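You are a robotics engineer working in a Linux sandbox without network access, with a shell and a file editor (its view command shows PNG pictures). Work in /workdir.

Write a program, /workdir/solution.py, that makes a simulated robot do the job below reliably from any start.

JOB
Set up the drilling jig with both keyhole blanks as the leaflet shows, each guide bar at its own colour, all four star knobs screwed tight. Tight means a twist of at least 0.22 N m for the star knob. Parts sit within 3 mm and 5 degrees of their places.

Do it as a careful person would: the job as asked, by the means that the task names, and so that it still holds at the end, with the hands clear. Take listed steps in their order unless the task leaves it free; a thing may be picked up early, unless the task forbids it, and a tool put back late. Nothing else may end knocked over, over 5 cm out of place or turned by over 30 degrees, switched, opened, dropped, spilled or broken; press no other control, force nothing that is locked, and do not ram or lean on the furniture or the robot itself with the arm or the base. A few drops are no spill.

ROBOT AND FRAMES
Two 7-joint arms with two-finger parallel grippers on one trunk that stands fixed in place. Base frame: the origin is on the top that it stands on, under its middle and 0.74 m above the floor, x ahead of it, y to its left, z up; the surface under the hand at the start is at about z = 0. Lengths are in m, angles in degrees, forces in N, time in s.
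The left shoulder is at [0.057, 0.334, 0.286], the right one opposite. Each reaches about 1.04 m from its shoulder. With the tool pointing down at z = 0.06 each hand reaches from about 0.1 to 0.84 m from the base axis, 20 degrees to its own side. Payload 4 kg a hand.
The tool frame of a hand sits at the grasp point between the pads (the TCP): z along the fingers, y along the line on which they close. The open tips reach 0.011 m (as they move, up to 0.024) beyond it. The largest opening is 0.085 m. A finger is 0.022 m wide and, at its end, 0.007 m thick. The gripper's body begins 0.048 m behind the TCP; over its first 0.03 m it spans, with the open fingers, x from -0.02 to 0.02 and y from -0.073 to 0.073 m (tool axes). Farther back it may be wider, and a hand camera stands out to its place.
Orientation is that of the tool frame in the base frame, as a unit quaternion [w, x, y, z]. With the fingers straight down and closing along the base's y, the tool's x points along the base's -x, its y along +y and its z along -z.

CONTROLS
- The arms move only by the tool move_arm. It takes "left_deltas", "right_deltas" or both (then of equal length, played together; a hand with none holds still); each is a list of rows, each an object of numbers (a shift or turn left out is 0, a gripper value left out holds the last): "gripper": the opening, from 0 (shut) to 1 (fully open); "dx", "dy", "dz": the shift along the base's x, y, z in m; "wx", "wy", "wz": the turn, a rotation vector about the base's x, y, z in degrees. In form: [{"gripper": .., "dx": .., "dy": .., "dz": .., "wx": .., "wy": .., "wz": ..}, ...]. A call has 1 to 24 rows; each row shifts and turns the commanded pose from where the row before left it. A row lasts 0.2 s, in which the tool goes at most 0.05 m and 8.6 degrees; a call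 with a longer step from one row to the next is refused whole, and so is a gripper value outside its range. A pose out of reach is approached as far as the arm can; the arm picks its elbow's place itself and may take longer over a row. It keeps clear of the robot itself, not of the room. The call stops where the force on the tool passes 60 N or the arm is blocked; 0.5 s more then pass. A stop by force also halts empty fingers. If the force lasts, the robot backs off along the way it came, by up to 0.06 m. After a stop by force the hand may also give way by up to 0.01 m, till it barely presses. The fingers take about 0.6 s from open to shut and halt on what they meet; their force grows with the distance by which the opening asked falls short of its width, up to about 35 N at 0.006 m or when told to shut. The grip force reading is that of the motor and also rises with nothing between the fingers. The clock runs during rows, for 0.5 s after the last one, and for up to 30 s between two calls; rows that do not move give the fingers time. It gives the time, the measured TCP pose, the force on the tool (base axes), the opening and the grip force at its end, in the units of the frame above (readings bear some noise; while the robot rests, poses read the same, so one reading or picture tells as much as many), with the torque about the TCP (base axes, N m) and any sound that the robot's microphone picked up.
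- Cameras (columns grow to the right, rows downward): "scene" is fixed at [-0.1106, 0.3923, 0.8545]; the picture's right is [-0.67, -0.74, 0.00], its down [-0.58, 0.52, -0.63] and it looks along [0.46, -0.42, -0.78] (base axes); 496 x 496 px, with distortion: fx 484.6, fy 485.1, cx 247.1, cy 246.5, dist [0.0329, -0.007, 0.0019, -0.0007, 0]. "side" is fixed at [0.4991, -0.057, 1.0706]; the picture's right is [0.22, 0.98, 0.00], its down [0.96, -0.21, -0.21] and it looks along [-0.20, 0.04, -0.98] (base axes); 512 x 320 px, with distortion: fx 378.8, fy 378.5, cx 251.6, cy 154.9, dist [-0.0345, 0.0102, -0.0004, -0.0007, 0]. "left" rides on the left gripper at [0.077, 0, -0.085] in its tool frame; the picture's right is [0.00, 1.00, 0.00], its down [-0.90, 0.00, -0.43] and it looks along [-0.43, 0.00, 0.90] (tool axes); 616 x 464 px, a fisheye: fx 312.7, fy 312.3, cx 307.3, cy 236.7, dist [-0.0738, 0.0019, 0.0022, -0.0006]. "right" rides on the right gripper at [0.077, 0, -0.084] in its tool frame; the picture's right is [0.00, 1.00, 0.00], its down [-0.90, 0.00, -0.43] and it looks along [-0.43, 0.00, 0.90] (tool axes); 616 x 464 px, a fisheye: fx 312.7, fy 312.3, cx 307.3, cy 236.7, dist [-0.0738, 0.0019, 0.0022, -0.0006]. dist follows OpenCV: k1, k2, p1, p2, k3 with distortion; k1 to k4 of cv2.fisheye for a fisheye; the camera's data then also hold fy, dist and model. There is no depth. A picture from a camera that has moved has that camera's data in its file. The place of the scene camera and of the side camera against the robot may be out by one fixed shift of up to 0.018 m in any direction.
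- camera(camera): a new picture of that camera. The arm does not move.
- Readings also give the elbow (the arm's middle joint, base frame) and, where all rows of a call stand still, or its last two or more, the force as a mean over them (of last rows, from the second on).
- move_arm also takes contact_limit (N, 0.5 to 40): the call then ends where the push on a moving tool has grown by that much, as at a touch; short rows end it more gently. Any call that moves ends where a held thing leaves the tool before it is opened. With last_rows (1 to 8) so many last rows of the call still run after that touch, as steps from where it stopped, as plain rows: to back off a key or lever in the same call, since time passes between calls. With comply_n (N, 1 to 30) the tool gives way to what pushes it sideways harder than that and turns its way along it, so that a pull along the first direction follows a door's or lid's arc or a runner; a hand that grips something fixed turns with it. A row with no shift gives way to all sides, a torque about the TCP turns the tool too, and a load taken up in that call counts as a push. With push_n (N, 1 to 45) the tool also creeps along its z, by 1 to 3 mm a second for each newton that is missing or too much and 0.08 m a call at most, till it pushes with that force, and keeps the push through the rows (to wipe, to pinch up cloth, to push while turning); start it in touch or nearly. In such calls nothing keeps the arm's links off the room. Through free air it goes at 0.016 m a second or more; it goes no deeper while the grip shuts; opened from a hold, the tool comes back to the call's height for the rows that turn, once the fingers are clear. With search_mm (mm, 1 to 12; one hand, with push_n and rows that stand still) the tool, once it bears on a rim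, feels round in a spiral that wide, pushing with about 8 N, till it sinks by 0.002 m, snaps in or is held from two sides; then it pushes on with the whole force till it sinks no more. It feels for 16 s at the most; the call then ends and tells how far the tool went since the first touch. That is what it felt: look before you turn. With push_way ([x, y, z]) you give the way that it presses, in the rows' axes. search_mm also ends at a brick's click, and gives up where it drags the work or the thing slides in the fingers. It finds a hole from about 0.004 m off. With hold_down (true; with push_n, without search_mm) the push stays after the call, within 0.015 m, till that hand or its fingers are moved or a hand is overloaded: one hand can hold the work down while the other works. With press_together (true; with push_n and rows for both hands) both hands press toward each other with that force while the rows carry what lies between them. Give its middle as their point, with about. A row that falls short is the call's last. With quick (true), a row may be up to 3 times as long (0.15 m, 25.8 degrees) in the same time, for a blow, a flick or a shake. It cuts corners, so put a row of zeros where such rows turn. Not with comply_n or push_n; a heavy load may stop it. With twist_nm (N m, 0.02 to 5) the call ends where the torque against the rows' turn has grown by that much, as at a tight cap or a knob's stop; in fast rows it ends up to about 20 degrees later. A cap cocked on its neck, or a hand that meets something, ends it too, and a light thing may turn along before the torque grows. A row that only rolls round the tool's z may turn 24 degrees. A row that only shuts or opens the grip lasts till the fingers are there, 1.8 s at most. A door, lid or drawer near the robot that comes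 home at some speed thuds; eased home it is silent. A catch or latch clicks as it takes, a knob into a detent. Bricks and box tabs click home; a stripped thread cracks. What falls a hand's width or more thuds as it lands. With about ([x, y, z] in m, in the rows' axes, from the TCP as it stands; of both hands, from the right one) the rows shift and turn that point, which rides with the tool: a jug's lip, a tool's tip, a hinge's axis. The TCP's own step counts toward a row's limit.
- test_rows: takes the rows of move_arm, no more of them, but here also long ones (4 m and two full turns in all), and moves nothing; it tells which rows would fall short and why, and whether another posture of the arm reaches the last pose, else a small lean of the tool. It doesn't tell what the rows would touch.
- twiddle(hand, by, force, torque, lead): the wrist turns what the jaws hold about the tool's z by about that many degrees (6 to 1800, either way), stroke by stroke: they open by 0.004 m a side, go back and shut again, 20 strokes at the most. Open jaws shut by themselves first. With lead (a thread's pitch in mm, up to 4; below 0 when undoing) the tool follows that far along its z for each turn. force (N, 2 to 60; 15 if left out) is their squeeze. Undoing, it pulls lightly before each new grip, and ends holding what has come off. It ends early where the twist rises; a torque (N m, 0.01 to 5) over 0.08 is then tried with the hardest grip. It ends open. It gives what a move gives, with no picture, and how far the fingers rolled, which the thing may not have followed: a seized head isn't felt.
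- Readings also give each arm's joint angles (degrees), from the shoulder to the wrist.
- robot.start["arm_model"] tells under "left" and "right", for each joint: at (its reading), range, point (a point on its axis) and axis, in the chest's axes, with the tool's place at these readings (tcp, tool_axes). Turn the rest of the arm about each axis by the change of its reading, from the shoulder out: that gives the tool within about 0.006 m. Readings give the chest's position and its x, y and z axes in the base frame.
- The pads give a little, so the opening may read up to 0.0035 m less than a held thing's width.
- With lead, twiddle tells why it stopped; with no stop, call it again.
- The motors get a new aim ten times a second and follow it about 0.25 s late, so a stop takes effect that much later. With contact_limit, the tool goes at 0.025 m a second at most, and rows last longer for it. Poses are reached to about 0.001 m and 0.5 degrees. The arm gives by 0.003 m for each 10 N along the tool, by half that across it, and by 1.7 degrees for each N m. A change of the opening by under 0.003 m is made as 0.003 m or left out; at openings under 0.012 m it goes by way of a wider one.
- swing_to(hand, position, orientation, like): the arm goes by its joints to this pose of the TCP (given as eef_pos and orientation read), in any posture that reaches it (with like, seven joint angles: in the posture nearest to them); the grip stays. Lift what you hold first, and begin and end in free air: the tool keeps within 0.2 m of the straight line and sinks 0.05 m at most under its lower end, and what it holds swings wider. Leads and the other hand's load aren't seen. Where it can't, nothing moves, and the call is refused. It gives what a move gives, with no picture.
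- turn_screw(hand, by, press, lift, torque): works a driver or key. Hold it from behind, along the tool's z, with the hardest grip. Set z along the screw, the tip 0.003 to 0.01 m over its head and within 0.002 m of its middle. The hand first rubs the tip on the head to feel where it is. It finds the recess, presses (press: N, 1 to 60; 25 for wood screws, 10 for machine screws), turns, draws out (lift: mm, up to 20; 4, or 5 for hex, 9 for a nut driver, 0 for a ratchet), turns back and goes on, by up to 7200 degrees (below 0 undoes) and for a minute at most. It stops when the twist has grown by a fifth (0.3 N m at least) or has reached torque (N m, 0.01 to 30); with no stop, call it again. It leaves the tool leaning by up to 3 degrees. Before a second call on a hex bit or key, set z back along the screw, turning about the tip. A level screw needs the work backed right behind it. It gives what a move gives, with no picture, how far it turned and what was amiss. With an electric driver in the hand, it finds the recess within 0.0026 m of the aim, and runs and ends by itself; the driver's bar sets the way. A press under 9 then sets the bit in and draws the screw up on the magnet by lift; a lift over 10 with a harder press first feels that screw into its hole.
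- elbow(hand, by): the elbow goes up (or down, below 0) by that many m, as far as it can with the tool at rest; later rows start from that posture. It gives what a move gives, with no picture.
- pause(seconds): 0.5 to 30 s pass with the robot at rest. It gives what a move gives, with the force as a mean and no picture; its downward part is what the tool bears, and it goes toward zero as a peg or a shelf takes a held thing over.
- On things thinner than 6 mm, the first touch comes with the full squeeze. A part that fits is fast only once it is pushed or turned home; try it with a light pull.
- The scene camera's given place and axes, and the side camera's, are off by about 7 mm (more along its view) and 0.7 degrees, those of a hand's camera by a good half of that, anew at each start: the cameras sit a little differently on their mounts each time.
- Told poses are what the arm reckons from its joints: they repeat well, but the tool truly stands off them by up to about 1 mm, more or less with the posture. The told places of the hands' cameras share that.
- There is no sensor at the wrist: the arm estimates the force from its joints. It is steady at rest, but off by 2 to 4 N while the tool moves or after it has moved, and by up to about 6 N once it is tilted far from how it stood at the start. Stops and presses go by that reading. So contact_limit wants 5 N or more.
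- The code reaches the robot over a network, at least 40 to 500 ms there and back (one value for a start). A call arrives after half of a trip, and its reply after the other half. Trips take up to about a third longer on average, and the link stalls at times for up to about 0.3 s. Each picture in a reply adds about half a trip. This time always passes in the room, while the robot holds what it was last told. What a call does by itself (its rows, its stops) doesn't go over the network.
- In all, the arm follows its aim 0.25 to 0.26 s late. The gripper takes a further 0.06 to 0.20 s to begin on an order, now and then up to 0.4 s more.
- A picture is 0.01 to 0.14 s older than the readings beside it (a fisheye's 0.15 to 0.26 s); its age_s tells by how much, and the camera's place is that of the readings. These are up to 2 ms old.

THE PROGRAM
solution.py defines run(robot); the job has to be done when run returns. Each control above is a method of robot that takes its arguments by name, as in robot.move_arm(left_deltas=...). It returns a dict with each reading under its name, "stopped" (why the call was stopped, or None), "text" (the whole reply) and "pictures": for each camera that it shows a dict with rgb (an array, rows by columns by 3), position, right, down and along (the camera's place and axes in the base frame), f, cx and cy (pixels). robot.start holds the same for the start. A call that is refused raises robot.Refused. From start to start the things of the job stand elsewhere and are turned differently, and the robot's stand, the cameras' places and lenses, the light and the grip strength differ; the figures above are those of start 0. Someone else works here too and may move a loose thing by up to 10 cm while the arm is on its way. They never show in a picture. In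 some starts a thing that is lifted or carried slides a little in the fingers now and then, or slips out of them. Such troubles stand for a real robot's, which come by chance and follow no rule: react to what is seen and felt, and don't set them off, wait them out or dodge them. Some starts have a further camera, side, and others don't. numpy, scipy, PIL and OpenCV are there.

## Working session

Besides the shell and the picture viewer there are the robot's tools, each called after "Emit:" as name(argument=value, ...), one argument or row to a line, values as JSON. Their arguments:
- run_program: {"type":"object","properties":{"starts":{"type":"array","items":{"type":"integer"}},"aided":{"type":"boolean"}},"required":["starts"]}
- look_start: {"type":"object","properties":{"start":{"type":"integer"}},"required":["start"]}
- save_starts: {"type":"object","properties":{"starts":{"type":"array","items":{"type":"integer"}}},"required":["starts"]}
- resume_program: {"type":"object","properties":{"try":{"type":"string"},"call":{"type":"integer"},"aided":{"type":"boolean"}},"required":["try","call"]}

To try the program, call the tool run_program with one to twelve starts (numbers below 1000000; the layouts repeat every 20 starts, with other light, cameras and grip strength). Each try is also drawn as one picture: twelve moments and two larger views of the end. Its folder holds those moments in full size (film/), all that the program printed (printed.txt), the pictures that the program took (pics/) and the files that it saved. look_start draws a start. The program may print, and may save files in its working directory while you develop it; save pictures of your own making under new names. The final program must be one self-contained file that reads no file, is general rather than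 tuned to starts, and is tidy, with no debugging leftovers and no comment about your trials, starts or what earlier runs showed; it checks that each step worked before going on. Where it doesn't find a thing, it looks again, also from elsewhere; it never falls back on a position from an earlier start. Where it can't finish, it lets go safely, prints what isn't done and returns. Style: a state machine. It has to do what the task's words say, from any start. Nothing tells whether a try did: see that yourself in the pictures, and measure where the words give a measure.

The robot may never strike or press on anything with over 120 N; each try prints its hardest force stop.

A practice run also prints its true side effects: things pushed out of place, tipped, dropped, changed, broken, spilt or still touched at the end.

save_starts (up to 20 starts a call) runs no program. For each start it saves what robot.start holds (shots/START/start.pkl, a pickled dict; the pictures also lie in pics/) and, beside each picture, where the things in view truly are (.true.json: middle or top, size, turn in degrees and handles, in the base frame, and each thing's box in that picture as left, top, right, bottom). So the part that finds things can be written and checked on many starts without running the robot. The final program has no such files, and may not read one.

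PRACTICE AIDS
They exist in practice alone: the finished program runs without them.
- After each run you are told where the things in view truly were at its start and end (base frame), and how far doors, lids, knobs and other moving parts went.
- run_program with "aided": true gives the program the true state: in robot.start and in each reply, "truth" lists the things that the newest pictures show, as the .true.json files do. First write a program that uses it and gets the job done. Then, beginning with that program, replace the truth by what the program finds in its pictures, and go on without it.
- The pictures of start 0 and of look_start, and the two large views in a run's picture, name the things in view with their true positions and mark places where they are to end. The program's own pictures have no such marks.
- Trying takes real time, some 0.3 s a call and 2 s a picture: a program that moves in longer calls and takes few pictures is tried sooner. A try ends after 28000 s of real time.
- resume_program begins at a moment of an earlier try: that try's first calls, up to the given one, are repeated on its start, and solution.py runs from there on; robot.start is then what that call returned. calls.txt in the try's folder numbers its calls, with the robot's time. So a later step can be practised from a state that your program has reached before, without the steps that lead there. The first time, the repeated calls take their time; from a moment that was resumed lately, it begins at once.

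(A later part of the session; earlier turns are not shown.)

```bash
cd /workdir && cat src/8_job.py
```

```text
# ---------------------------------------------------------------- the job

# seat: the part's final pose in the plate's frame.  entry: how far above it the part first meets the jig.
# caught: below this height it is guided and needs no more searching.
Step = namedtuple("Step", "kind seat entry caught")


def steps(kind, places, z, entry, caught):
    return [Step(kind, shift(x * MM, y * MM, z * MM), entry * MM, caught * MM) for x, y in places]


LAYER, BAR_TOP, BUSH_SINK = 9.7, 57.0, 9.5
PIN_TOP = PIN_FOOT + PIN.height / MM
PIN_STEPS = steps(PIN, PIN_HOLES, PIN_FOOT, PLATE_TOP - PIN_FOOT, 8)
BUSH_STEPS = steps(BUSH, [(x, side * BUSH_Y[colour]) for colour, x in ROW.items() for side in (1, -1)],
                   BAR_TOP - BUSH_SINK, BUSH_SINK, 6)
# Putting on one part can unseat another, so pins and bushes come up more than once, to be checked.
LEAFLET_STEPS = (
    PIN_STEPS + PIN_STEPS[:-1]
    + steps(STRIP, [(x, 0) for x in ROW.values()], PLATE_TOP, STUD_TOP - PLATE_TOP, 3)
    + [step for z in PLATE_TOP + LAYER * np.array([1, 2]) for step in steps(BLANK, [(0.4, 0)], z, PIN_TOP - z, 2)]
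    + [step for colour, x in ROW.items() for step in steps(BARS[colour], [(x, 0)], BAR_TOP - 29, STUD_TOP - BAR_TOP + 29, 3)]
    + BUSH_STEPS + BUSH_STEPS[:-1]
    + steps(KNOB, STUDS, BAR_TOP, STUD_TOP - BAR_TOP, 9) + BUSH_STEPS)

SURVEY_PLACES = [(x, y) for y in (0.33, 0.1, -0.15, -0.4) for x in (-0.15, 0.15)]
IN_HAND = np.array([2 * MM, 0.4 * MM, 1 * MM, 0.005, 0.02, 0.005])      # how freely a held thing is fitted, tool axes
SLIDES = 0.0, 6 * MM, -6 * MM       # along the pads, from where it is sought
PROBES = np.array([(0, 0), (1, 0), (-1, 0), (2, 0), (-2, 0), (0, 1), (0, -1), (3, 0), (-3, 0)]) * 1.1 * MM
PLATE_PLAY = np.array([0.8 * MM, 0.8 * MM, 0.4 * MM, 0.001, 0.001, 0.004])
NEARLY_HOME = 8 * MM    # a part that stands too high by less than this is pressed on, never pulled out
PUSH_FITS = 25, 45      # N
THREAD_PITCH = 1.25     # mm
TIGHT = 0.45            # N m, twice what the job asks for
MOST_SETBACKS, MOST_PRESSES = 14, 9     # for one part
MOST_CALLS = 1330       # after so many calls to the robot no further part is sought

Lead = namedtuple("Lead", "kind place")     # something worth a close look


class State(Enum):
    CALIBRATE = auto()
    SURVEY = auto()
    NEXT_STEP = auto()
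    FIND = auto()
    STUDY = auto()
    PLAN = auto()
    MAKE_ROOM = auto()
    DRAG = auto()
    PASS_OVER = auto()
    PICK = auto()
    LINE_UP = auto()
    PROBE = auto()
    SEAT = auto()
    WORK_HOME = auto()
    START_THREAD = auto()
    TIGHTEN = auto()
    REGRIP = auto()
    SET_DOWN = auto()
    LET_GO = auto()
    CHECK = auto()
    FEEL = auto()
    PRESS_HOME = auto()
    TICK_OFF = auto()
    MISSING = auto()
    RECOVER = auto()
    FINISH = auto()
    STOPPED = auto()


class Job:
    """The state machine: each state is a method that gives the next state."""

    def __init__(self, robot):
        self.robot, self.cell = robot, Cell(robot)
        self.todo, self.done = list(LEAFLET_STEPS), []
        self.album, self.leads = [], {}     # the pictures of the last survey; for each kind, where to look
        self.dismissed = []     # places at which the part that is sought has proved not to be
        self.picture = self.sighting = self.plan_made = None
        self.block = None       # the pose of the pins' block
        self.in_block = False   # the part is a pin that stands in that block
        self.held = None        # the pose of the part in the tool's frame
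        self.home = None        # the tool's pose with that part seated
        self.touch = None       # the tool's pose with the fingertips on the seated part
        self.relaying = False   # the part is on its way to the table, not to the jig
        self.unchecked = False  # a part has been let go on the jig, but not yet judged
        self.above = 0.0        # how much too high the part was last felt to stand
        self.tight = False      # the part is a knob that has taken the full twist
        self.mishap = False     # something has been lost from the fingers, so parts may lie anyhow
        self.setbacks = self.presses = self.surveys = 0

    def run(self, state=State.CALIBRATE):
        while state is not State.STOPPED:
            try:
                state = getattr(self, state.name.lower())()
            except Setback as setback:
                print(f"{state.name}: {setback}")
                state = State.RECOVER
            checkpoint(self, state)  # DEV

    @property
    def step(self):
        return self.todo[0]

    @property
    def arm(self):
        return self.cell.arm

    def undone(self):
        """The kinds of the parts that are not yet on the jig."""
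        return list({id(step): step.kind for step in self.todo if all(step is not other for other in self.done)}.values())

    def book(self, done):
        """Note the steps that are done: their parts now belong to the jig."""
        self.done = done
        self.cell.jig = BARE_JIG + [box for step in done for box in placed(step.kind.solids, step.seat)]

    def screens(self):
        """What hides the table, or shows colours that are not those of loose parts."""
        return self.cell.furniture() + placed(self.cell.jig, self.cell.plate)

    def ground(self):
        """The screens, and what else a small part is known to be able to lie on."""
        return self.screens() + (placed(PIN_BLOCK.solids, self.block) if self.step.kind is PIN and self.block is not None else [])

    # ------------------------------------------------------------ getting to know the table

    def calibrate(self):
        """Find the plate, then learn above it how each hand's camera sits."""
        cell, pictures = self.cell, self.robot.start["pictures"]
        if not any(arm.calibrated for arm in cell.arms):
            if self.setbacks:
                for arm in cell.arms:
                    arm.glide(shift(z=0.015) @ arm.aim @ turn(z=-arm.sense * np.sign(arm.joints[6]) * 50 * DEG))
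                pictures = {name: self.robot.camera(camera=name)["pictures"][name] for name in pictures}
            found = [hit for data in pictures.values() for hit in spot_plate(Picture(data), Grid((0.3, 0), 0.8, 4 * MM))]
            if not found:
                raise Setback("the plate isn't in sight")
            cell.plate = max(found, key=lambda hit: hit[0])[1]
        for arm in cell.arms:
            if not arm.calibrated:
                self.album += cell.calibrate(arm)
        return State.SURVEY

    def lookouts(self, near):
        """Places from above which the table can be seen, the nearest first; they differ in each survey."""
        places = [np.r_[place + self.cell.random.normal(0, 0.04 * min(self.surveys, 2), 2), 0] for place in SURVEY_PLACES]
        return sorted(apply(self.cell.plate, places), key=lambda place: np.linalg.norm(place - near))

    def survey(self):
        """Look over the whole table from high up."""
        cell = self.cell
        if self.surveys:
            self.album = []
        for place in self.lookouts(self.arm.shoulder):
            try:
                self.album.append(cell.view(place, 0.38))
            except Setback as setback:
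                print("survey:", setback)
        cell.leaflets = cell.leaflets or find_leaflets(self.album, cell.plate, cell.furniture())
        self.leads, self.dismissed, self.surveys = {}, [], self.surveys + 1
        return State.FIND if self.surveys > 1 else State.NEXT_STEP

    def surveyed(self, kind):
        """Where the survey shows something like this kind, the likeliest first."""
        area, spacing = WORK_AREA.at(self.cell.plate), 0.02 if kind in RIMS else 0.035
        pitch = (1.5 if kind is PIN else 2.5) * MM
        hits = [(score, T) for picture in self.album
                for score, T in spot(kind, picture, Grid(picture.eye, 0.3, pitch), self.screens(), 0.45, self.mishap)
                if area.distance(T[None, :3, 3])[0] < 0]
        ranked = sorted(((score + 0.02 * sum(apart(T, other) < spacing for _, other in hits)
                          - max(0.0, apart(T, self.cell.plate) - 0.4), T) for score, T in hits), key=lambda hit: -hit[0])
        kept = []
        for _, T in ranked:
            if all(apart(T, other) > spacing for other in kept):
                kept.append(T)
        return [Lead(kind, T[:3, 3]) for T in kept[:7]]

    def leads_to(self, kind):
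        if kind not in self.leads:
            sought = [kind] if kind is not PIN else [PIN_BLOCK, PIN] if self.surveys > 1 else [PIN_BLOCK]
            self.leads[kind] = [lead for each in sought for lead in self.surveyed(each)]
        return self.leads[kind]

    def strike_off(self, sought, T):
        """Forget the leads that point to the thing at T."""
        leads, within = self.leads_to(self.step.kind), np.inf if sought is PIN_BLOCK else 0.02
        leads[:] = [lead for lead in leads if lead.kind is not sought or apart(pose(lead.place), T) > within]

    def expect(self, place):
        """Look for the part near this place next; a stray pin waits until those in the block are out of the way."""
        kind = self.step.kind
        leads = self.leads_to(kind)
        leads.insert(sum(lead.kind is PIN_BLOCK for lead in leads), Lead(kind, place * [1, 1, 0]))
        self.dismissed = []

    # ------------------------------------------------------------ finding one part

    def next_step(self):
        self.setbacks, self.presses, self.dismissed, self.cell.failed_grips, self.tight = 0, 0, [], [], False
        if not self.todo:
            return State.FINISH
        note(f"== {len(self.done)} {self.step.kind.name} call {self.robot.n}")  # DEV
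        self.unchecked = any(step is self.step for step in self.done)
        self.book([step for step in self.done if step is not self.step])
        return State.CHECK if self.unchecked else State.FIND

    def is_new(self, kind, T):
        seated = [apply(self.cell.plate, step.seat[:3, 3]) for step in self.done if step.kind is kind and kind in RIMS]
        return all(apart(pose(middle_of(kind, T)), pose(place)) > 0.01 for place in self.dismissed + seated)

    def find(self):
        """Look closely at the likeliest place for the next part."""
        kind, cell = self.step.kind, self.cell
        leads = self.leads_to(kind)
        if self.setbacks > MOST_SETBACKS or sum(arm.calls for arm in cell.arms) > MOST_CALLS:
            return State.FINISH
        if not leads:
            print(f"no {kind.name} is known of; looking over the table again")
            self.setbacks += 3
            return State.SURVEY
        sought, place = lead = leads.pop(0)
        self.picture = cell.view(place, 0.2 if sought in RIMS else 0.23)
        seen = examine(sought, self.picture, place, self.ground() if sought is PIN else self.screens(), 0.15, self.mishap)
        T = next((T for T in seen if sought is PIN_BLOCK or self.is_new(sought, T)), None)
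        if T is not None:
            leads.insert(0, lead)
            self.strike_off(sought, pose(middle_of(sought, T)))
            leads.insert(0, Lead(sought, middle_of(sought, T)))
        if T is None or apart(pose(leads[0].place), pose(place)) > 0.035:
            self.dismissed += [place] * (sought is not PIN_BLOCK)
            return State.FIND
        self.in_block, cell.pins = sought is PIN_BLOCK, []
        if self.in_block:
            self.block, pins = T, find_pins(self.picture, T)
            fresh = [pin for pin in pins if self.is_new(PIN, pin)]
            if not fresh:
                leads.pop(0)
                return State.FIND
            T = fresh[self.setbacks // 2 % len(fresh)]
            cell.pins = [box.at(other) for other in pins if other is not T for box in PIN.solids]
        self.behold(T)
        doubtful = sought in RIMS and (self.mishap or self.setbacks or attitude(T) != UPRIGHT or level_of(kind, T) > 2 * MM)
        return State.STUDY if doubtful else State.PLAN

    def behold(self, T):
        """Note where the part is, and what the last close picture shows round it."""
        kind, middle = self.step.kind, middle_of(self.step.kind, T)
        knobs = [other for other in examine(KNOB, self.picture, middle, self.screens(), 0.1)
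                 if apart(pose(middle_of(KNOB, other)), pose(middle)) > 0.015]
        level = level_of(kind, T) if kind in RIMS and not self.in_block else 0.0
        clutter = clutter_round(self.picture, middle, self.screens() + placed(kind.solids, T), level)
        self.sighting = Sighting(T, clutter, [box.at(other) for other in knobs for box in KNOB.solids])

    def study(self):
        """Look at a small part from two more sides, to tell which way up it is and what it lies on."""
        kind, cell, T = self.step.kind, self.cell, self.sighting.pose
        middle, rims, pictures = middle_of(kind, T), apply(T, RIMS[kind]).reshape(-1, 3), [self.picture]
        bearings = np.arctan2(*(cell.plate[:3, 3] - middle)[1::-1]) + np.array([-45, 45, 135, -135, 0, 90, -90, 180]) * DEG
        eyes, crown = [apply(planar(*middle[:2], bearing), [0.085, 0, 0.2]) for bearing in bearings], rims[rims[:, 2] > middle[2]]
        hidden = [np.any([box.hides(eye, crown, -MM) for box in self.screens()], axis=0).mean() for eye in eyes]
        for index in np.argsort(hidden, kind="stable"):
            if len(pictures) < 3:
                try:
                    picture = cell.view(eyes[index], 0.2)
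                    pictures += [picture] * bool(picture.shows(rims, cell.furniture()).mean() > 0.95)
                except Setback as setback:
                    print("looking from another side:", setback)
        fit = locate(kind, pictures, middle, self.ground())
        note(f"   studied {len(pictures)} {mm(middle_of(kind, fit.pose))} tilt {np.arccos(np.clip(fit.pose[2, 2], -1, 1)) / DEG:.0f} level {level_of(kind, fit.pose) * 1e3:.1f} {fit.score:.2f}")  # DEV
        if fit.score < least_fit(kind, fit.pose) - 0.06 or not self.is_new(kind, fit.pose):
            self.dismissed.append(middle)
            raise Setback(f"that is no {kind.name}, or it has been moved")
        self.behold(fit.pose)
        return State.PLAN

    def plan(self):
        self.plan_made = seating_plan(self.cell, self.step.kind, self.sighting, self.cell.plate @ self.step.seat)
        self.relaying = self.plan_made is None
        return State.MAKE_ROOM if self.relaying else State.PICK

    def make_room(self):
        """No hand can take the part straight to its seat: find free table on which to put it for a better grip."""
        kind, seat, T = self.step.kind, self.cell.plate @ self.step.seat, self.sighting.pose
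        if can_take(self.cell, kind, self.sighting):
            for place in self.lookouts(T[:3, 3])[:6]:
                floor = not_bare(self.cell.view(place, 0.38), self.screens())
                self.plan_made = relay_plan(self.cell, kind, self.sighting, seat, floor)
                if self.plan_made:
                    self.setbacks += 1
< truncated lines 292-341 >
...pose)[2] * bool(kind.period or attitude(T) == LYING)
        lying_pin = kind is PIN and attitude(T) == LYING        # its ends are hard to make out
        if fit.score < (0.4 if kind is KNOB else 0.5) or apart(fit.pose, T) > (4.5 + 2 * lying_pin) * MM or abs(spin) > 15 * DEG:
            raise Setback(f"the {kind.name} isn't where it was")
        T = pose(np.r_[fit.pose[:2, 3], T[2, 3]], (turn(z=spin) @ T)[:3, :3])
        arm.glide(shift(z=0.035) @ T @ grip.tool)
        dip = shift(z=-PIN_DIP * lying_pin)
        if arm.move(dip @ T @ grip.tool, 5 * MM, contact_limit=7) and (arm.T - T @ grip.tool)[2, 3] > 2 * MM:
            raise Setback("the fingers met something")
        tool = arm.T
        arm.grip(0.0)
        note(f"   gripped {arm.opening * 1e3:.1f} off {show(inverse(T @ grip.tool) @ tool)}")  # DEV
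        if not self.holding():
            self.dismissed += [middle_of(kind, T)] * (arm.opening < 2 * MM)
            raise Setback(f"the fingers didn't close on the {kind.name}")
        slip = inverse(tool) @ T @ grip.tool        # the pads put right all but what lies in their plane
        self.held = shift(slip[0, 3], 0, slip[2, 3]) @ turn(y=rotation_between(np.eye(4), slip)[1]) @ inverse(grip.tool)
        self.plan_made = self.plan_made._replace(source=T)
        self.strike_off(kind, pose(middle_of(kind, T)))
        arm.rise(max(0.03, entry + 0.01))
        self.confirm_hold()
        return State.SET_DOWN if self.relaying else State.LINE_UP

    def holding(self):
        return -4.5 * MM < self.arm.opening - self.plan_made.grip.width < 2.5 * MM

    def confirm_hold(self):
        if not self.holding():
            raise Setback(f"the {self.step.kind.name} has left the fingers")

    def load(self):
        return placed(self.step.kind.solids, self.held)

    def line_up(self):
        """Carry the part over its seat, and measure it and the plate in one picture."""
        (kind, _, entry, _), arm, cell = self.step, self.arm, self.cell
        seat = inverse(cell.plate) @ self.plan_made.goal
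        self.home = arm.plate @ seat @ inverse(self.held)
        cell.travel(arm, shift(z=entry + 0.015) @ self.home, self.load())
        picture = cell.look()
        self.confirm_hold()
        in_the_way = placed(cell.jig[1:], arm.plate) + placed(self.load(), arm.T)
        plate = picture.fit(PLATE.edges, arm.plate, PLATE_PLAY, (4, 3, 2), in_the_way)
        note(f"   at seat {mm((plate.pose @ seat - arm.plate @ seat)[:3, 3])} {plate.score:.2f} {plate.count} open {arm.opening * 1e3:.1f} call {self.robot.n}")  # DEV
        if kind not in RIMS:        # it may have slid in the fingers
            fits = [picture.fit(kind.edges, arm.T @ shift(x) @ self.held, IN_HAND, (6, 4, 2), frame=arm.T) for x in SLIDES]
            part = max(fits, key=lambda fit: fit.score + 0.05 * (fit is fits[0]))
            note(f"   held {show(inverse(arm.T) @ part.pose @ inverse(self.held))} {' '.join(f'{f.score:.2f}' for f in fits)} {part.count}")  # DEV
            if part.score > 0.6:
                self.held = inverse(arm.T) @ part.pose
            elif part.score < 0.5 - 0.1 * self.setbacks:
                self.put_back()
                raise Setback(f"the {kind.name} isn't held as it should be")
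        if attitude(self.plan_made.source) == LYING:        # seen from so low, the hole itself is the surer mark
            mouth = shift(z=entry) @ arm.plate @ self.step.seat
            self.home = shift(*hole_offset(picture, mouth, BORES[kind], placed(self.load(), arm.T))) @ self.home
            return State.PROBE
        seen = plate.pose if plate.score > 0.8 else arm.plate
        self.home = planar(*seen[:2, 3], heading(seen)) @ seat @ inverse(self.held)
        return State.SEAT

    def height(self):
        return self.arm.T[2, 3] - self.home[2, 3]

    def probe(self):
        """A part that was taken lying is held by little and would turn if dragged: tap for the hole, mainly along the pads."""
        (_, _, entry, caught), arm = self.step, self.arm
        across = self.home[:3, 1]
        for offset in PROBES @ [np.cross(across, UP), across]:
            over = shift(*offset[:2], entry + 6 * MM) @ self.home
            arm.follow([shift(z=(over - arm.aim)[2, 3]) @ arm.aim, over])
            for _ in range(2):      # the first stop may be a false one
                arm.lower(self.home[2, 3] - 3 * MM, 7)
                note(f"   probe {mm(offset[:2])} {mm((arm.T - self.home)[:3, 3])} F {arm.force}")  # DEV
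                self.confirm_hold()
                if self.height() < caught:
                    return State.LET_GO
        arm.rise(6 * MM)
        return State.SEAT

    def seat(self):
        """Lower the part; wherever it is held up, feel round for the way on."""
        (kind, _, entry, caught), arm = self.step, self.arm
        arm.glide(shift(z=entry + 7 * MM) @ self.home)
        if kind is BLANK:       # the pins stand loose and may lean in: circling takes it past their tops
            way = np.c_[np.tile(circle(1.5 * MM, corners=8), (6, 1)), entry + np.linspace(2 * MM, -4 * MM, 48)]
            arm.follow([shift(*point) @ self.home for point in way[:-1]] + [shift(z=way[-1, 2]) @ self.home],
                       free=False, contact_limit=12)
        for attempt in range(5):
            arm.lower(self.home[2, 3] - 3 * MM, 8)
            note(f"   down {show(arm.T @ inverse(self.home)).split(']')[1]}] {mm((arm.T - self.home)[:3, 3])} F {arm.force}")  # DEV
            self.confirm_hold()
            if kind is KNOB and self.height() < caught + 6 * MM * (attempt > self.setbacks % 3):
                return State.START_THREAD       # the hand stands higher if the knob has slid in the fingers
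            if self.height() < caught:
                return State.WORK_HOME if kind in BARS.values() and self.height() > 0 else State.LET_GO
            if 0 < attempt < 4:     # the first stop may be a false one
                arm.press(12, search_mm=4)
                note(f"   searched {show(arm.T @ inverse(self.home)).split(']')[1]}] {mm((arm.T - self.home)[:3, 3])} F {arm.force}")  # DEV
        raise Setback(f"the {kind.name} doesn't go home")

    def work_home(self):
        """Rub and feel round with a guide bar that has caught on an edge just short of its seat."""
        self.arm.rub(8, (2 + self.presses % 3) * MM)
        note(f"   rubbed {mm((self.arm.T - self.home)[:3, 3])} F {self.arm.force}")  # DEV
        self.arm.press(12, search_mm=4)
        note(f"   worked {mm((self.arm.T - self.home)[:3, 3])} F {self.arm.force}")  # DEV
        return State.LET_GO

    def start_thread(self):
        """Turn the knob under a light push, and try it with a light pull."""
        arm = self.arm
        arm.follow([arm.aim @ turn(z=angle) for angle in np.linspace(0, FIRST_TURN, 11)[1:]], push_n=6)
        before = self.height()
        note(f"   turned {mm((arm.T - self.home)[:3, 3])} q7 {arm.joints[6] / DEG:.0f}")  # DEV
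        arm.move(shift(z=11 * MM) @ arm.aim, MM, contact_limit=12)
        arm.forget_aim()
        note(f"   pulled {mm((arm.T - self.home)[:3, 3])}")  # DEV
        self.confirm_hold()
        if self.height() > before + 3 * MM:
            raise Setback("the thread hasn't caught")
        return State.TIGHTEN if self.height() < self.step.caught else State.LET_GO

    def tighten(self):
        """Screw the knob down until it takes the full twist."""
        arm, self.held, self.unchecked, self.tight = self.arm, None, True, False
        while not self.tight:
            if self.height() < -3 * MM:
                raise Setback("the knob doesn't get tight")
            before = self.height()
            reply = arm.call("twiddle", hand=arm.name, by=1800, force=25, torque=TIGHT, lead=THREAD_PITCH)
            note(f"   twiddle {mm((arm.T - self.home)[:3, 3])} {reply['fingers rolled']} {reply['stopped']}")  # DEV
            arm.forget_aim()
            arm.shut, self.tight = False, "torque asked for" in str(reply["stopped"])
            if not self.tight and self.height() > before - 0.5 * MM:
                raise Setback("the knob doesn't go down its thread")
        return State.LET_GO

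    def regrip(self):
        """Put the fingers back round a knob that isn't tight, or a guide bar that stands too high."""
        (_, arm, grip, *_), knob = self.plan_made, self.step.kind is KNOB
        self.cell.travel(arm, shift(z=0.035) @ self.home, opening=grip.width + (12 if knob else 7) * MM)
        arm.lower(self.home[2, 3] + max(self.above - MM, 0.0), 7)
        if knob:
            return State.TIGHTEN
        arm.grip(0.0)
        return State.WORK_HOME

    def set_down(self):
        """Put the part on the table, or back where it was."""
        arm, goal = self.arm, self.plan_made.goal
        T = goal @ inverse(self.held)
        self.cell.travel(arm, shift(z=0.035) @ T, self.load())
        self.confirm_hold()
        arm.lower(T[2, 3] - 8 * MM, 6)
        note(f"   set down {mm((arm.T - T)[:3, 3])}")  # DEV
        if self.in_block and (arm.T - T)[2, 3] > 8 * MM:
            arm.press(10, search_mm=4)
        self.expect(middle_of(self.step.kind, goal))
        return State.LET_GO

    def release(self):
        if self.arm.shut and self.arm.opening > MM:
            self.arm.grip(max(self.arm.opening, self.plan_made.grip.width) + 5 * MM)
        self.held = None

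    def let_go(self):
        self.unchecked = not self.relaying
        self.release()
        self.arm.rise(0.035 if self.step.kind in RIMS else 0.05)
        return State.FIND if self.relaying else State.CHECK

    # ------------------------------------------------------------ checking one part

    def check(self):
        """Large parts are looked at; all but the flat ones are then felt for."""
        (kind, seat, *_), cell = self.step, self.cell
        if kind in RIMS or self.shows_seated(cell.look()) or self.shows_seated(cell.view(apply(cell.plate, seat[:3, 3]), 0.24)):
            return State.TICK_OFF if kind in (STRIP, BLANK) else State.FEEL
        return State.MISSING

    def shows_seated(self, picture):
        kind, T = self.step.kind, self.arm.plate @ self.step.seat
        fit = measure(kind, picture, T, 5 * MM, placed(STUD_SOLIDS, self.arm.plate))
        note(f"   check {show(inverse(T) @ fit.pose)} {fit.score:.2f} {fit.count}")  # DEV
        too_high = abs((fit.pose - T)[2, 3]) - (1 if kind in (STRIP, BLANK) else 4) * MM
        off = max(apart(fit.pose, T), too_high, 0.04 * abs(rotation_between(T, fit.pose)[2]))
        return fit.score > 0.5 and off < min(2.0 + 0.3 * self.setbacks, 2.8) * MM

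    def feel(self):
        """Put the shut fingertips on the part to learn how high it stands."""
        kind, seat, *_ = self.step
        arm, self.touch = touching_plan(self.cell, apply(seat, kind.height * UP))
        self.cell.travel(arm, shift(z=0.017) @ self.touch, opening=0.0)
        for _ in range(2):      # the first stop may be a false one
            if (arm.T - self.touch)[2, 3] > NEARLY_HOME:
                arm.lower(self.touch[2, 3] - 4 * MM, 6)
        self.above = (arm.T - self.touch)[2, 3]
        note(f"   felt {self.above * 1e3:.1f}")  # DEV
        too_high = self.above > (2.8 if kind is KNOB else min(0.9 + 0.3 * self.presses, 1.8)) * MM
        if too_high and kind is not KNOB and self.above < NEARLY_HOME:
            return State.PRESS_HOME
        arm.rise(0.025)
        if kind is KNOB and self.above > -2.5 * MM and (too_high or not self.tight):
            self.setbacks += 2
            return State.REGRIP if self.setbacks <= MOST_SETBACKS else State.FINISH
        return State.MISSING if too_high or self.above < -2.5 * MM else State.TICK_OFF

    def press_home(self):
        """Press on a part that stands too high; rubbing frees one that is wedged or has caught on an edge."""
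        arm, self.presses = self.arm, self.presses + 1
        if self.step.kind not in RIMS and self.presses % 3:     # a guide bar is better worked in the fingers
            arm.rise(0.025)
            return State.REGRIP
        if self.presses > 2:
            arm.rub(8 + 2 * self.presses, 2.5 * MM)
        for force in PUSH_FITS:
            if (arm.T - self.touch)[2, 3] > 0.7 * MM:
                arm.press(force)
        note(f"   pressed {mm((arm.T - self.touch)[:3, 3])}")  # DEV
        arm.rise(0.025)
        return State.FEEL if self.presses < MOST_PRESSES else State.FINISH

    def tick_off(self):
        self.book(self.done + [self.todo.pop(0)])
        return State.NEXT_STEP

    def missing(self):
        self.unchecked = False
        self.lose(apply(self.cell.plate, self.step.seat[:3, 3]))
        raise Setback(f"the {self.step.kind.name} isn't in its place")

    # ------------------------------------------------------------ trouble and the end

    def lose(self, place):
        self.mishap = True
        self.expect(place)

    def put_back(self):
        self.relaying, self.plan_made = True, self.plan_made._replace(goal=self.plan_made.source)

    def recover(self):
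        """Get the hand clear, then go on from what it holds, or look for the part again."""
        arm, self.setbacks = self.arm, self.setbacks + 1
        if self.setbacks > (MOST_SETBACKS + 4 if self.surveys else 4):
            return State.FINISH
        if arm is None:
            return State.CALIBRATE
        note(f"   recover call {self.robot.n} at {show(arm.T @ POINTING_DOWN)} open {arm.opening * 1e3:.1f}")  # DEV
        arm.forget_aim()
        low = arm.T[2, 3] < 0.14
        if self.held is not None:
            place = middle_of(self.step.kind, arm.T @ self.held)
            stuck = self.holding() and low and arm.move(HOVER @ arm.aim, 0.01, contact_limit=30)
            if not stuck and self.holding():
                if self.relaying or self.setbacks % 3 == 0 or self.setbacks > MOST_SETBACKS:
                    self.put_back()
                    return State.SET_DOWN
                return State.LINE_UP
            self.lose(place)
            self.unchecked = not self.relaying and apart(pose(place), self.plan_made.goal) < 0.01
        self.release()
        if low:
            arm.move(HOVER @ arm.aim, 0.01, contact_limit=30)
        return State.CHECK if self.unchecked else State.FIND if self.surveys else State.CALIBRATE

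    def finish(self):
        """Let go of anything still held, say what isn't done, and take the hands out of the way."""
        if self.undone():
            print("Not done:", ", ".join(kind.name for kind in self.undone()))
        actions = [self.put_down] * (self.held is not None)
        for action in actions + [partial(self.cell.park, arm) for arm in self.cell.arms if self.arm]:
            try:
                action()
            except Setback as setback:
                print("finishing:", setback)
        return State.STOPPED

    def put_down(self):
        self.arm.lower(0.02, 6)
        self.let_go()


def run(robot):
    Job(robot).run()
```

```bash
cd /workdir && cat src/7_grips.py; cat dev/t92.py dev/t93.py dev/rp.py dev/b4.py
```

```text
# ---------------------------------------------------------------- how parts are gripped

Grip = namedtuple("Grip", "tool width gap cost")            # tool: in the part's frame; gap: the room beside each pad
Plan = namedtuple("Plan", "cost arm grip source goal")      # source, goal: the part's pose when taken and when let go
Stroke = namedtuple("Stroke", "arm touch way")              # touch: the tool's pose with the shut fingertips on the part
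Sighting = namedtuple("Sighting", "pose clutter neighbours")
HOVER = shift(z=0.05)
HALF_FINGER = 11 * MM
SMALL_GRIPS = {PIN: (8, 18), BUSH: (16, 10), KNOB: (30, 9.5)}       # width, and how far down the fingers go
HEADS = {PIN: 24, BUSH: 11.5, KNOB: 12}     # the length of the end by which each may be held
PIN_DIP = 1.7 * MM          # round a lying pin the fingers go this much deeper, right down on to what it lies on
FIRST_TURN = 150 * DEG      # a knob is turned this far before the fingers first let go of it


def pinch(place, yaw, pitch, width, depth, slide=0.0):
    """The tool pose with the pads on both sides of `place` and their lowest corners `depth` below it."""
    T = tool_pose((0, 0, 0), yaw, pitch)
    side = 1 if pitch >= 0 else -1
    corner = T[:3, :3] @ [side * HALF_FINGER, 0, tip_reach(width)]
    lead = side * HALF_FINGER * max(0.0, 1 - abs(pitch) / (45 * DEG)) + slide
    T[:3, 3] = place - depth * UP - lead * np.array([np.cos(yaw), np.sin(yaw), 0]) - corner
    return T


def upright_grips(kind):
    """Grips from above."""
    pitches, slides, gap = (0, 10, -10, 20, -20, 30, -30), (0,), 3.5
    if kind is BLANK:       # one finger goes into the keyhole, the other on the sloping outer edge
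        spots = [(-4.2, side * 27.5, side * 5 + flip, 0) for side in (1, -1) for flip in (0, 180)]
        width, depth, gap, pitches = 36.0, 5.5, 4.2, pitches[:3]
    elif kind in SMALL_GRIPS:
        spots, (width, depth) = [(0, 0, 0, 0)], SMALL_GRIPS[kind]
        slides = (0,) if kind is PIN else (0, 4, -4, 7, -7)
    else:
        spots = [(0, side * y, yaw, (y / 30) ** 2) for y in (0, 22, 28, 40, 55) for side in (1, -1) for yaw in (90, -90)]
        width, depth = np.ptp(kind.outline[:, 0]), 8.0
    return [Grip(pinch(np.array([x * MM, y * MM, kind.height]), yaw * DEG, pitch * DEG, width * MM, depth * MM, slide * MM),
                 width * MM, gap * MM, cost + abs(pitch) / 7 + abs(slide) / 3)
            for (x, y, yaw, cost), pitch, slide in itertools.product(spots, pitches, slides)]


def toppled_grips(kind, T):
    """Grips on a small part that is tilted as at T; the leaning ones let the hand give it a quarter turn."""
    how, rest = attitude(T), resting(kind, min(TILTS[kind], key=lambda tilt: abs(np.cos(tilt * DEG) - T[2, 2])))
    width = np.ptp(apply(rest, RIMS[kind])[..., 1]) + 0.5 * MM
    axis = apply(rest, np.outer(kind.height - np.arange(0, HEADS[kind], 0.5) * MM, UP))
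    place, grips, margin = axis.mean(axis=0), [], MM - PIN_DIP * (kind is PIN)
    for roll, yaw, pitch, slide in itertools.product((0, 11, -11) if kind is BUSH and how == LYING else (0,), (0, 180),
                                                     (0, 16, -16, 23, -23, 30, -30, 35, -45, -55), range(-10, 11, 2)):
        depth = min(place[2] - 1.4 * MM, 9 * MM) - (width / 2 + 11 * MM) * abs(roll) * DEG
        T = shift(*place) @ turn(x=roll * DEG) @ pinch(np.zeros(3), yaw * DEG, pitch * DEG, width, depth, slide * MM)
        across, _, along = apply(inverse(T), axis).T
        covered = 0.5 * MM * (np.minimum(tip_reach(width) - along, HALF_FINGER - np.abs(across)) > margin).sum()
        if covered >= 4.5 * MM:
            cost = abs(roll) / 4 + abs(pitch) / 20 + abs(slide) / 10 + penalty(covered, 0.012, 0)
            grips.append(Grip(inverse(rest) @ T, width, 4 * MM, cost))
    if how == LYING and kind is not KNOB:       # by both ends, where there is no room beside it
        middle = middle_of(kind, rest)
        for yaw, pitch in itertools.product((90, -90), (0, 15, -15, 30, -30)):
            T = pinch(middle, yaw * DEG, pitch * DEG, kind.height, middle[2] - 1.4 * MM, HALF_FINGER * np.sign(pitch) * -0.5)
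            grips.append(Grip(inverse(rest) @ T, kind.height, 4 * MM, 3 + abs(pitch) / 10))
    return grips


def twins(kind, T, period):
    """The poses in which the part looks as it does at T, when it may be turned by `period` about its axis."""
    ends = [T, T @ shift(z=kind.height) @ turn(x=np.pi)] if kind is PIN else [T]
    return [end @ turn(z=yaw) for end in ends for yaw in np.arange(0, 2 * np.pi - 1e-6, period or 15 * DEG)]


def holds_on(kind, T):
    """The ways to take the part at T, as (its pose, a grip)."""
    how = attitude(T)
    if kind not in RIMS:
        return [(T, grip) for grip in upright_grips(kind)]
    sources = [twin for twin in twins(kind, T, 2 * np.pi if how == LYING else kind.period) if abs((twin - T)[2, 2]) < 0.5]
    return list(itertools.product(sources, upright_grips(kind) if how == UPRIGHT else toppled_grips(kind, T)))


def stance_cost(cell, arm, T, opening, boxes, clutter):
    """How cramped the hand is when it grips or lets go at T."""
    def terms():
        yield IMPOSSIBLE * (T[2, 2] > -0.25)
        fingers, body = apply(T, finger_points(round(opening, 4), 3 * MM)), apply(T, BODY_POINTS)
        yield penalty(fingers[:, 2].min(), 2 * MM, MM) + penalty(body[:, 2].min(), 15 * MM, 8 * MM)
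        yield cell.reach_cost(arm, T)
        if clutter:
            yield sum(penalty(gap, 7 * MM, 0.5 * MM) for gap in clutter.distances(fingers))
            yield penalty(min(clutter.distances(body)), 15 * MM, 4 * MM)
        yield sum(penalty(gap, 7 * MM, 0.5 * MM) for gap in distances(fingers, boxes, 0.01))
        yield cell.body_cost(T, boxes) + penalty(body[:, 2].min() - LOW_THINGS * (clutter is None), 15 * MM, 4 * MM)
        yield cell.body_cost(HOVER @ T, boxes) + IMPOSSIBLE * (cell.reach_cost(arm, HOVER @ T) >= IMPOSSIBLE)

    for cost in itertools.accumulate(terms()):
        if cost >= IMPOSSIBLE:
            break
    return cost


def best_plan(cell, sighting, holds, goals, clutter=None, screwing=False, short=0.0):
    """The cheapest arm, hold and goal, or None.

    `clutter` is what stands round the goals; the hand needs room only down to `short` above them.
    """
    boxes, known = cell.obstacles(), {}
    best = Plan(IMPOSSIBLE, None, None, None, None)

    def setting_cost(arm, grip, goal, roll):
        T = shift(z=short) @ goal @ grip.tool
        key = (arm.name, *np.round(T[:3].ravel(), 3))
        if key not in known:
            cost = stance_cost(cell, arm, T, grip.width + 5 * MM, boxes, clutter)
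            known[key] = cost, arm.posture(T).joints[6] if cost < IMPOSSIBLE else 0.0
        cost, new_roll = known[key]
        return cost + 0.15 * abs(new_roll - roll) + screwing * 2 * abs(new_roll + arm.sense * FIRST_TURN / 2)

    picks = [(grip.cost + cell.change_cost(arm, source @ grip.tool), arm, source, grip)
             for arm in cell.arms if arm.calibrated for source, grip in holds]
    for cost, arm, source, grip in sorted(picks, key=lambda pick: pick[0]):
        if cost >= best.cost:
            break
        T = source @ grip.tool
        cost += stance_cost(cell, arm, T, grip.width + 2 * grip.gap, boxes + sighting.neighbours, sighting.clutter)
        cost += 4 * sum(np.allclose(T, failed, atol=0.1) and apart(T, failed) < 5 * MM for failed in cell.failed_grips)
        if cost < best.cost:
            roll = arm.posture(T).joints[6]
            for goal in goals:
                total = cost + setting_cost(arm, grip, goal, roll)
                if total < best.cost:
                    best = Plan(total, arm, grip, source, goal)
    return best if best.arm else None


def seating_plan(cell, kind, sighting, seat):
    """A plan that takes the part straight to its seat, or None."""
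    holds = holds_on(kind, sighting.pose)
    if kind is KNOB:        # it must be turned about the tool's own axis
        holds = [(source, grip) for source, grip in holds if attitude(source) == UPRIGHT and grip.cost == 0]
        return best_plan(cell, sighting, holds, twins(kind, seat, 0), screwing=True)
    short = 4 * MM if attitude(sighting.pose) == LYING else 0.0     # the fingertips push it the rest of the way
    return best_plan(cell, sighting, holds, twins(kind, seat, kind.period), short=short)


def touching_plan(cell, place):
    """The best arm, and its tool's pose, for putting the shut fingertips on a place given in the plate's frame."""
    boxes, options = cell.obstacles(), []
    for arm, yaw, pitch in itertools.product(cell.arms, np.arange(0, 360, 30) * DEG, np.array([0, 8, -8, 18, -18]) * DEG):
        T = tool_pose((0, 0, 0), heading(arm.aim) + yaw, pitch)
        T[:3, 3] = apply(arm.plate, place) - T[:3, :3] @ [np.sign(pitch) * HALF_FINGER, 0, tip_reach(0.0)]
        options.append((abs(pitch) / (4 * DEG) + cell.change_cost(arm, T) + (yaw > 0), arm, T))
    best = IMPOSSIBLE, None, None
    for cost, arm, T in sorted(options, key=lambda option: option[0]):
        if cost < best[0]:
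            best = min(best, (cost + stance_cost(cell, arm, T, 0.0, boxes, None), arm, T), key=lambda option: option[0])
    if best[1] is None:
        raise Setback("no hand can feel for the part")
    return best[1:]


def can_take(cell, kind, sighting):
    """A plan that does no more than take the part where it is, or None."""
    return best_plan(cell, sighting, holds_on(kind, sighting.pose), twins(kind, sighting.pose, kind.period), sighting.clutter)


def ways_out(cell, kind, sighting):
    """Clear ways from where a part is hemmed in to where it can be taken, the best first."""
    T, boxes = sighting.pose, cell.obstacles() + sighting.neighbours
    if kind in RIMS:
        rims = apply(T, RIMS[kind])
        sides = rims[rims[..., 2] > level_of(kind, T) + 3 * MM]
        ways = [cell.plate[:3, :2] @ way for length in (15, 30, 50) for way in circle(length * MM, corners=8)]
    else:
        sides = apply(T, kind.edges.points * [1, 1, 0.3])
        ways = [T[:3, :2] @ way * [MM, MM, 0] for way in itertools.product((0, 15, -15, 30, -30), (0, 50, -50, 100, -100))]

    def rooms(way):
        return np.array([clearance(sides + way, boxes)] + sighting.clutter.distances(sides + way))

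    needed, options = np.minimum(rooms(0) - 1.5 * MM, 4 * MM), []
    for way in ways:
        if way.any() and all((rooms(share * way) >= needed).all() for share in np.linspace(0.1, 1, 10)):
            if plan := can_take(cell, kind, sighting._replace(pose=shift(*way) @ T)):
                options.append((plan.cost + 60 * np.linalg.norm(way), way))
    return [way for _, way in sorted(options, key=lambda option: option[0])]


def rolling_stroke(cell, kind, sighting, way):
    """The best stroke that rolls a small part along a way for as long as it stays under the fingertips, or None."""
    rims, boxes, ahead = apply(sighting.pose, RIMS[kind]), cell.obstacles() + sighting.neighbours, unit(way)
    top = rims[rims[..., 2] > rims[..., 2].max() - MM].mean(axis=0)
    longest, best = np.linalg.norm(way) * (2 if attitude(sighting.pose) == LYING else 1), (IMPOSSIBLE, None)
    for arm, flip, back, aside in itertools.product(cell.arms, (0, np.pi), np.array([8, 4, 0, -3, -5.5]) * MM,
                                                    np.array([0, 4, -4, 7.5, -7.5]) * MM):
        touch = tool_pose(top + tip_reach(0.0) * UP - back * ahead + aside * np.cross(UP, ahead), np.arctan2(*way[1::-1]) + flip)
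        stroke = ahead * min(longest, 2 * (back + HALF_FINGER - 2 * MM))
        cost = cell.change_cost(arm, touch) + (abs(aside) + HALF_FINGER - back) / (2 * MM)
        cost += sum(stance_cost(cell, arm, T, 0.0, boxes, sighting.clutter) for T in (touch, shift(*stroke) @ touch))
        best = min(best, (cost, Stroke(arm, touch, stroke)), key=lambda option: option[0])
    return best[1]


def freeing_stroke(cell, kind, sighting):
    """A stroke of the shut fingertips that draws a part away from its neighbours, or None."""
    for way in ways_out(cell, kind, sighting):
        if kind not in RIMS:
            return Stroke(*touching_plan(cell, apply(inverse(cell.plate) @ sighting.pose, kind.height * UP)), way)
        if stroke := rolling_stroke(cell, kind, sighting, way):
            return stroke
    return None


def free_spots(cell, kind, seat, floor):
    """Places on the bare table with room for the part and the hand, the handiest first; each as the poses that fit there."""
    area, footprint = WORK_AREA.at(cell.plate), kind.edges.points * [1, 1, 0]
    ranked, spots = [], []
    for place in floor.grid.points(0.0)[::10, ::10].reshape(-1, 1, 3):
        if floor.distances(place)[0] > 0.03 and area.distance(place)[0] < -0.05:
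            poses = [planar(*place[0, :2], yaw) for yaw in np.arange(0, 360, 30) * DEG]
            rooms = [floor.distances(apply(T, footprint))[0] for T in poses]
            hand = tool_pose(place[0] + 0.04 * UP, 0)
            slack = min(arm.posture(hand).slack for arm in cell.arms)
            ranked.append((-30 * min(max(rooms), 0.08) - 10 * min(slack, 0.05) + 5 * apart(hand, seat),
                           [T for T, room in zip(poses, rooms) if room > (0.03 if kind in RIMS else 0.02)]))
    for _, poses in sorted(ranked, key=lambda spot: spot[0]):
        if poses and len(spots) < 5 and all(apart(poses[0], other[0]) > 0.05 for other in spots):
            spots.append(poses)
    return spots


def relay_plan(cell, kind, sighting, seat, floor):
    """A plan that sets the part down on free table, more nearly upright if need be, from where it can go on."""
    def poses_at(spot, how):
        return [T @ resting(kind, 90 * how) for T in spot] if kind in RIMS else spot

    def goes_on(spot, T):
        there = Sighting(T, floor, [])
        return seating_plan(cell, kind, there, seat) or (
            attitude(T) != UPRIGHT and best_plan(cell, there, holds_on(kind, T), poses_at(spot, attitude(T) - 1), floor))

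    now, spots = attitude(sighting.pose), free_spots(cell, kind, seat, floor)
    short = 7 * MM if kind is BUSH and now == UPSIDE_DOWN else 0.0      # on its side, the fingertips reach below it
    for how, spot in itertools.product(range(max(now - 1, UPRIGHT), now + 1), spots):
        goals = poses_at(spot, how)
        while plan := best_plan(cell, sighting, holds_on(kind, sighting.pose), goals, floor, short=short):
            if goes_on(spot, plan.goal):
                return plan
            goals = [T for T in goals if np.linalg.norm(rotation_between(T, plan.goal)) > 40 * DEG]
    return None
exec(open('dev/rp.py').read())
r=Run('runs/043_start168')
done=[s for s in {id(s):s for s in LEAFLET_STEPS}.values() if s.kind is not KNOB and s is not BUSH_STEPS[1]]
P=r.pic(663).plate
scr=placed(BARE_JIG+[b for s in done for b in placed(s.kind.solids,s.seat)],P)
tr=np.array([0.293,0.336,0.026])
ps={}
for f in r.fs:
    n=int(os.path.basename(f).split('_')[0])
    if n>=663:
        p=r.pic(f)
        if p.eye[2]<0.3 and np.hypot(*(p.eye-tr)[:2])<0.11:
            fit=locate(BUSH,[p],tr,scr); ps[n]=p
            print(n,mm(p.eye-tr),mm(middle_of(BUSH,fit.pose)),attitude(fit.pose),f'{fit.score:.2f}')
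for c in ((668,673,678),(668,663),(668,684,689)):
    fit=locate(BUSH,[r.pic(n) for n in c],tr,scr); print(c,mm(middle_of(BUSH,fit.pose)),attitude(fit.pose),f'{fit.score:.2f}')
import sys;sys.path.insert(0,'dev')
from dry import *
i=8
c=mock_cell(i); plate,parts=layout(i); plate=plate@shift(0.0008); c.plate=plate; c.arm=c.arms[0]
for a in c.arms: a.plate=plate
c.leaflets=[Box.span((0,335),e,(-150,0)).at(plate@shift(x)@LEAFLET_LEAN) for x,e in ((0.226,(-250,220)),(0.212,(-934,-500)))]
done=[s for s in {id(s):s for s in LEAFLET_STEPS}.values() if s.kind is not KNOB and s is not BUSH_STEPS[1]]
c.jig=BARE_JIG+[b for s in done for b in placed(s.kind.solids,s.seat)]
for y in (335.6,330,325,320,315,305):
    T=tilted(BUSH,0.2924,y*MM,0.0256,np.pi,np.pi/2); g=Grid(T[:3,3],0.2,0.005)
    s=Sighting(T,Clutter(g,[(np.zeros(g.xy.shape[:2],bool),0.03)]),[])
    t=time.time(); p=seating_plan(c,BUSH,s,plate@BUSH_STEPS[1].seat); q=can_take(c,BUSH,s)
    k=None if q else freeing_stroke(c,BUSH,s)
    print(y,p and p.cost,q and (q.cost,q.grip.width),k and (k.arm.name,show(k.touch@POINTING_DOWN),mm(k.way)),time.time()-t)
import sys,glob,json,os,re,pickle
import numpy as np
from PIL import Image
exec(''.join(open(f).read() for f in sorted(glob.glob('src/*.py')))+open('dev/devhead.py').read())
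def checkpoint(*a): pass
def data(f):
    d=json.load(open(f[:-4]+'.json')); d['rgb']=np.array(Image.open(f).convert('RGB')); return d
class Run:
    def __init__(s,d):
        s.d=d; s.fs=sorted((f for f in glob.glob(d+'/pics/*.png') if not os.path.basename(f).startswith('000')),key=lambda f:int(os.path.basename(f).split('_')[0]))
        if os.path.exists(d+'/rp.pkl'): s.cal=pickle.load(open(d+'/rp.pkl','rb')); return
        found=[h for f in glob.glob(d+'/pics/000*.png') for h in spot_plate(Picture(data(f)),Grid((0.3,0),0.8,4*MM))]
        near=max(found,key=lambda h:h[0])[1]; s.cal={}
        for a in ('left','right'):
            ps=[Picture(data(f)) for f in [f for f in s.fs if a in f][:3]]
            for p in ps: p.hand=s.hand(p,0.085)
            views=[(p,T) for p in ps if (T:=measure_plate(p,near)) is not None]
            mount,plate,err=solve_mount(views)
            mid=apply(plate,np.c_[circle(25*MM),np.full(24,PLATE_TOP*MM)])
            s.cal[a]=mount,np.median([p.colour_at(mid) for p,_ in views if p.shows(mid).any()],axis=0),planar(*plate[:2,3],heading(plate))
        pickle.dump(s.cal,open(d+'/rp.pkl','wb'))
    def tool(s,p):
        C=pose(CAMERA_AT,Rotation.from_matrix(np.array([[0,1,0],[-0.9,0,-0.43],[-0.43,0,0.9]]).T).as_matrix())
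        return p.told@inverse(C)
    def hand(s,p,o): return placed(finger_boxes(o)+[PALM],s.tool(p))
    def pic(s,f,o=0.085):
        if isinstance(f,int): f=[g for g in s.fs if int(os.path.basename(g).split('_')[0])==f][0]
        m,g,pl=s.cal['left' if 'left' in f else 'right']; p=Picture(data(f),m,g); p.hand=s.hand(p,o); p.plate=pl; return p
def body(job, c):
    job.todo = job.todo[:3]
    job.run(State.SURVEY)
```

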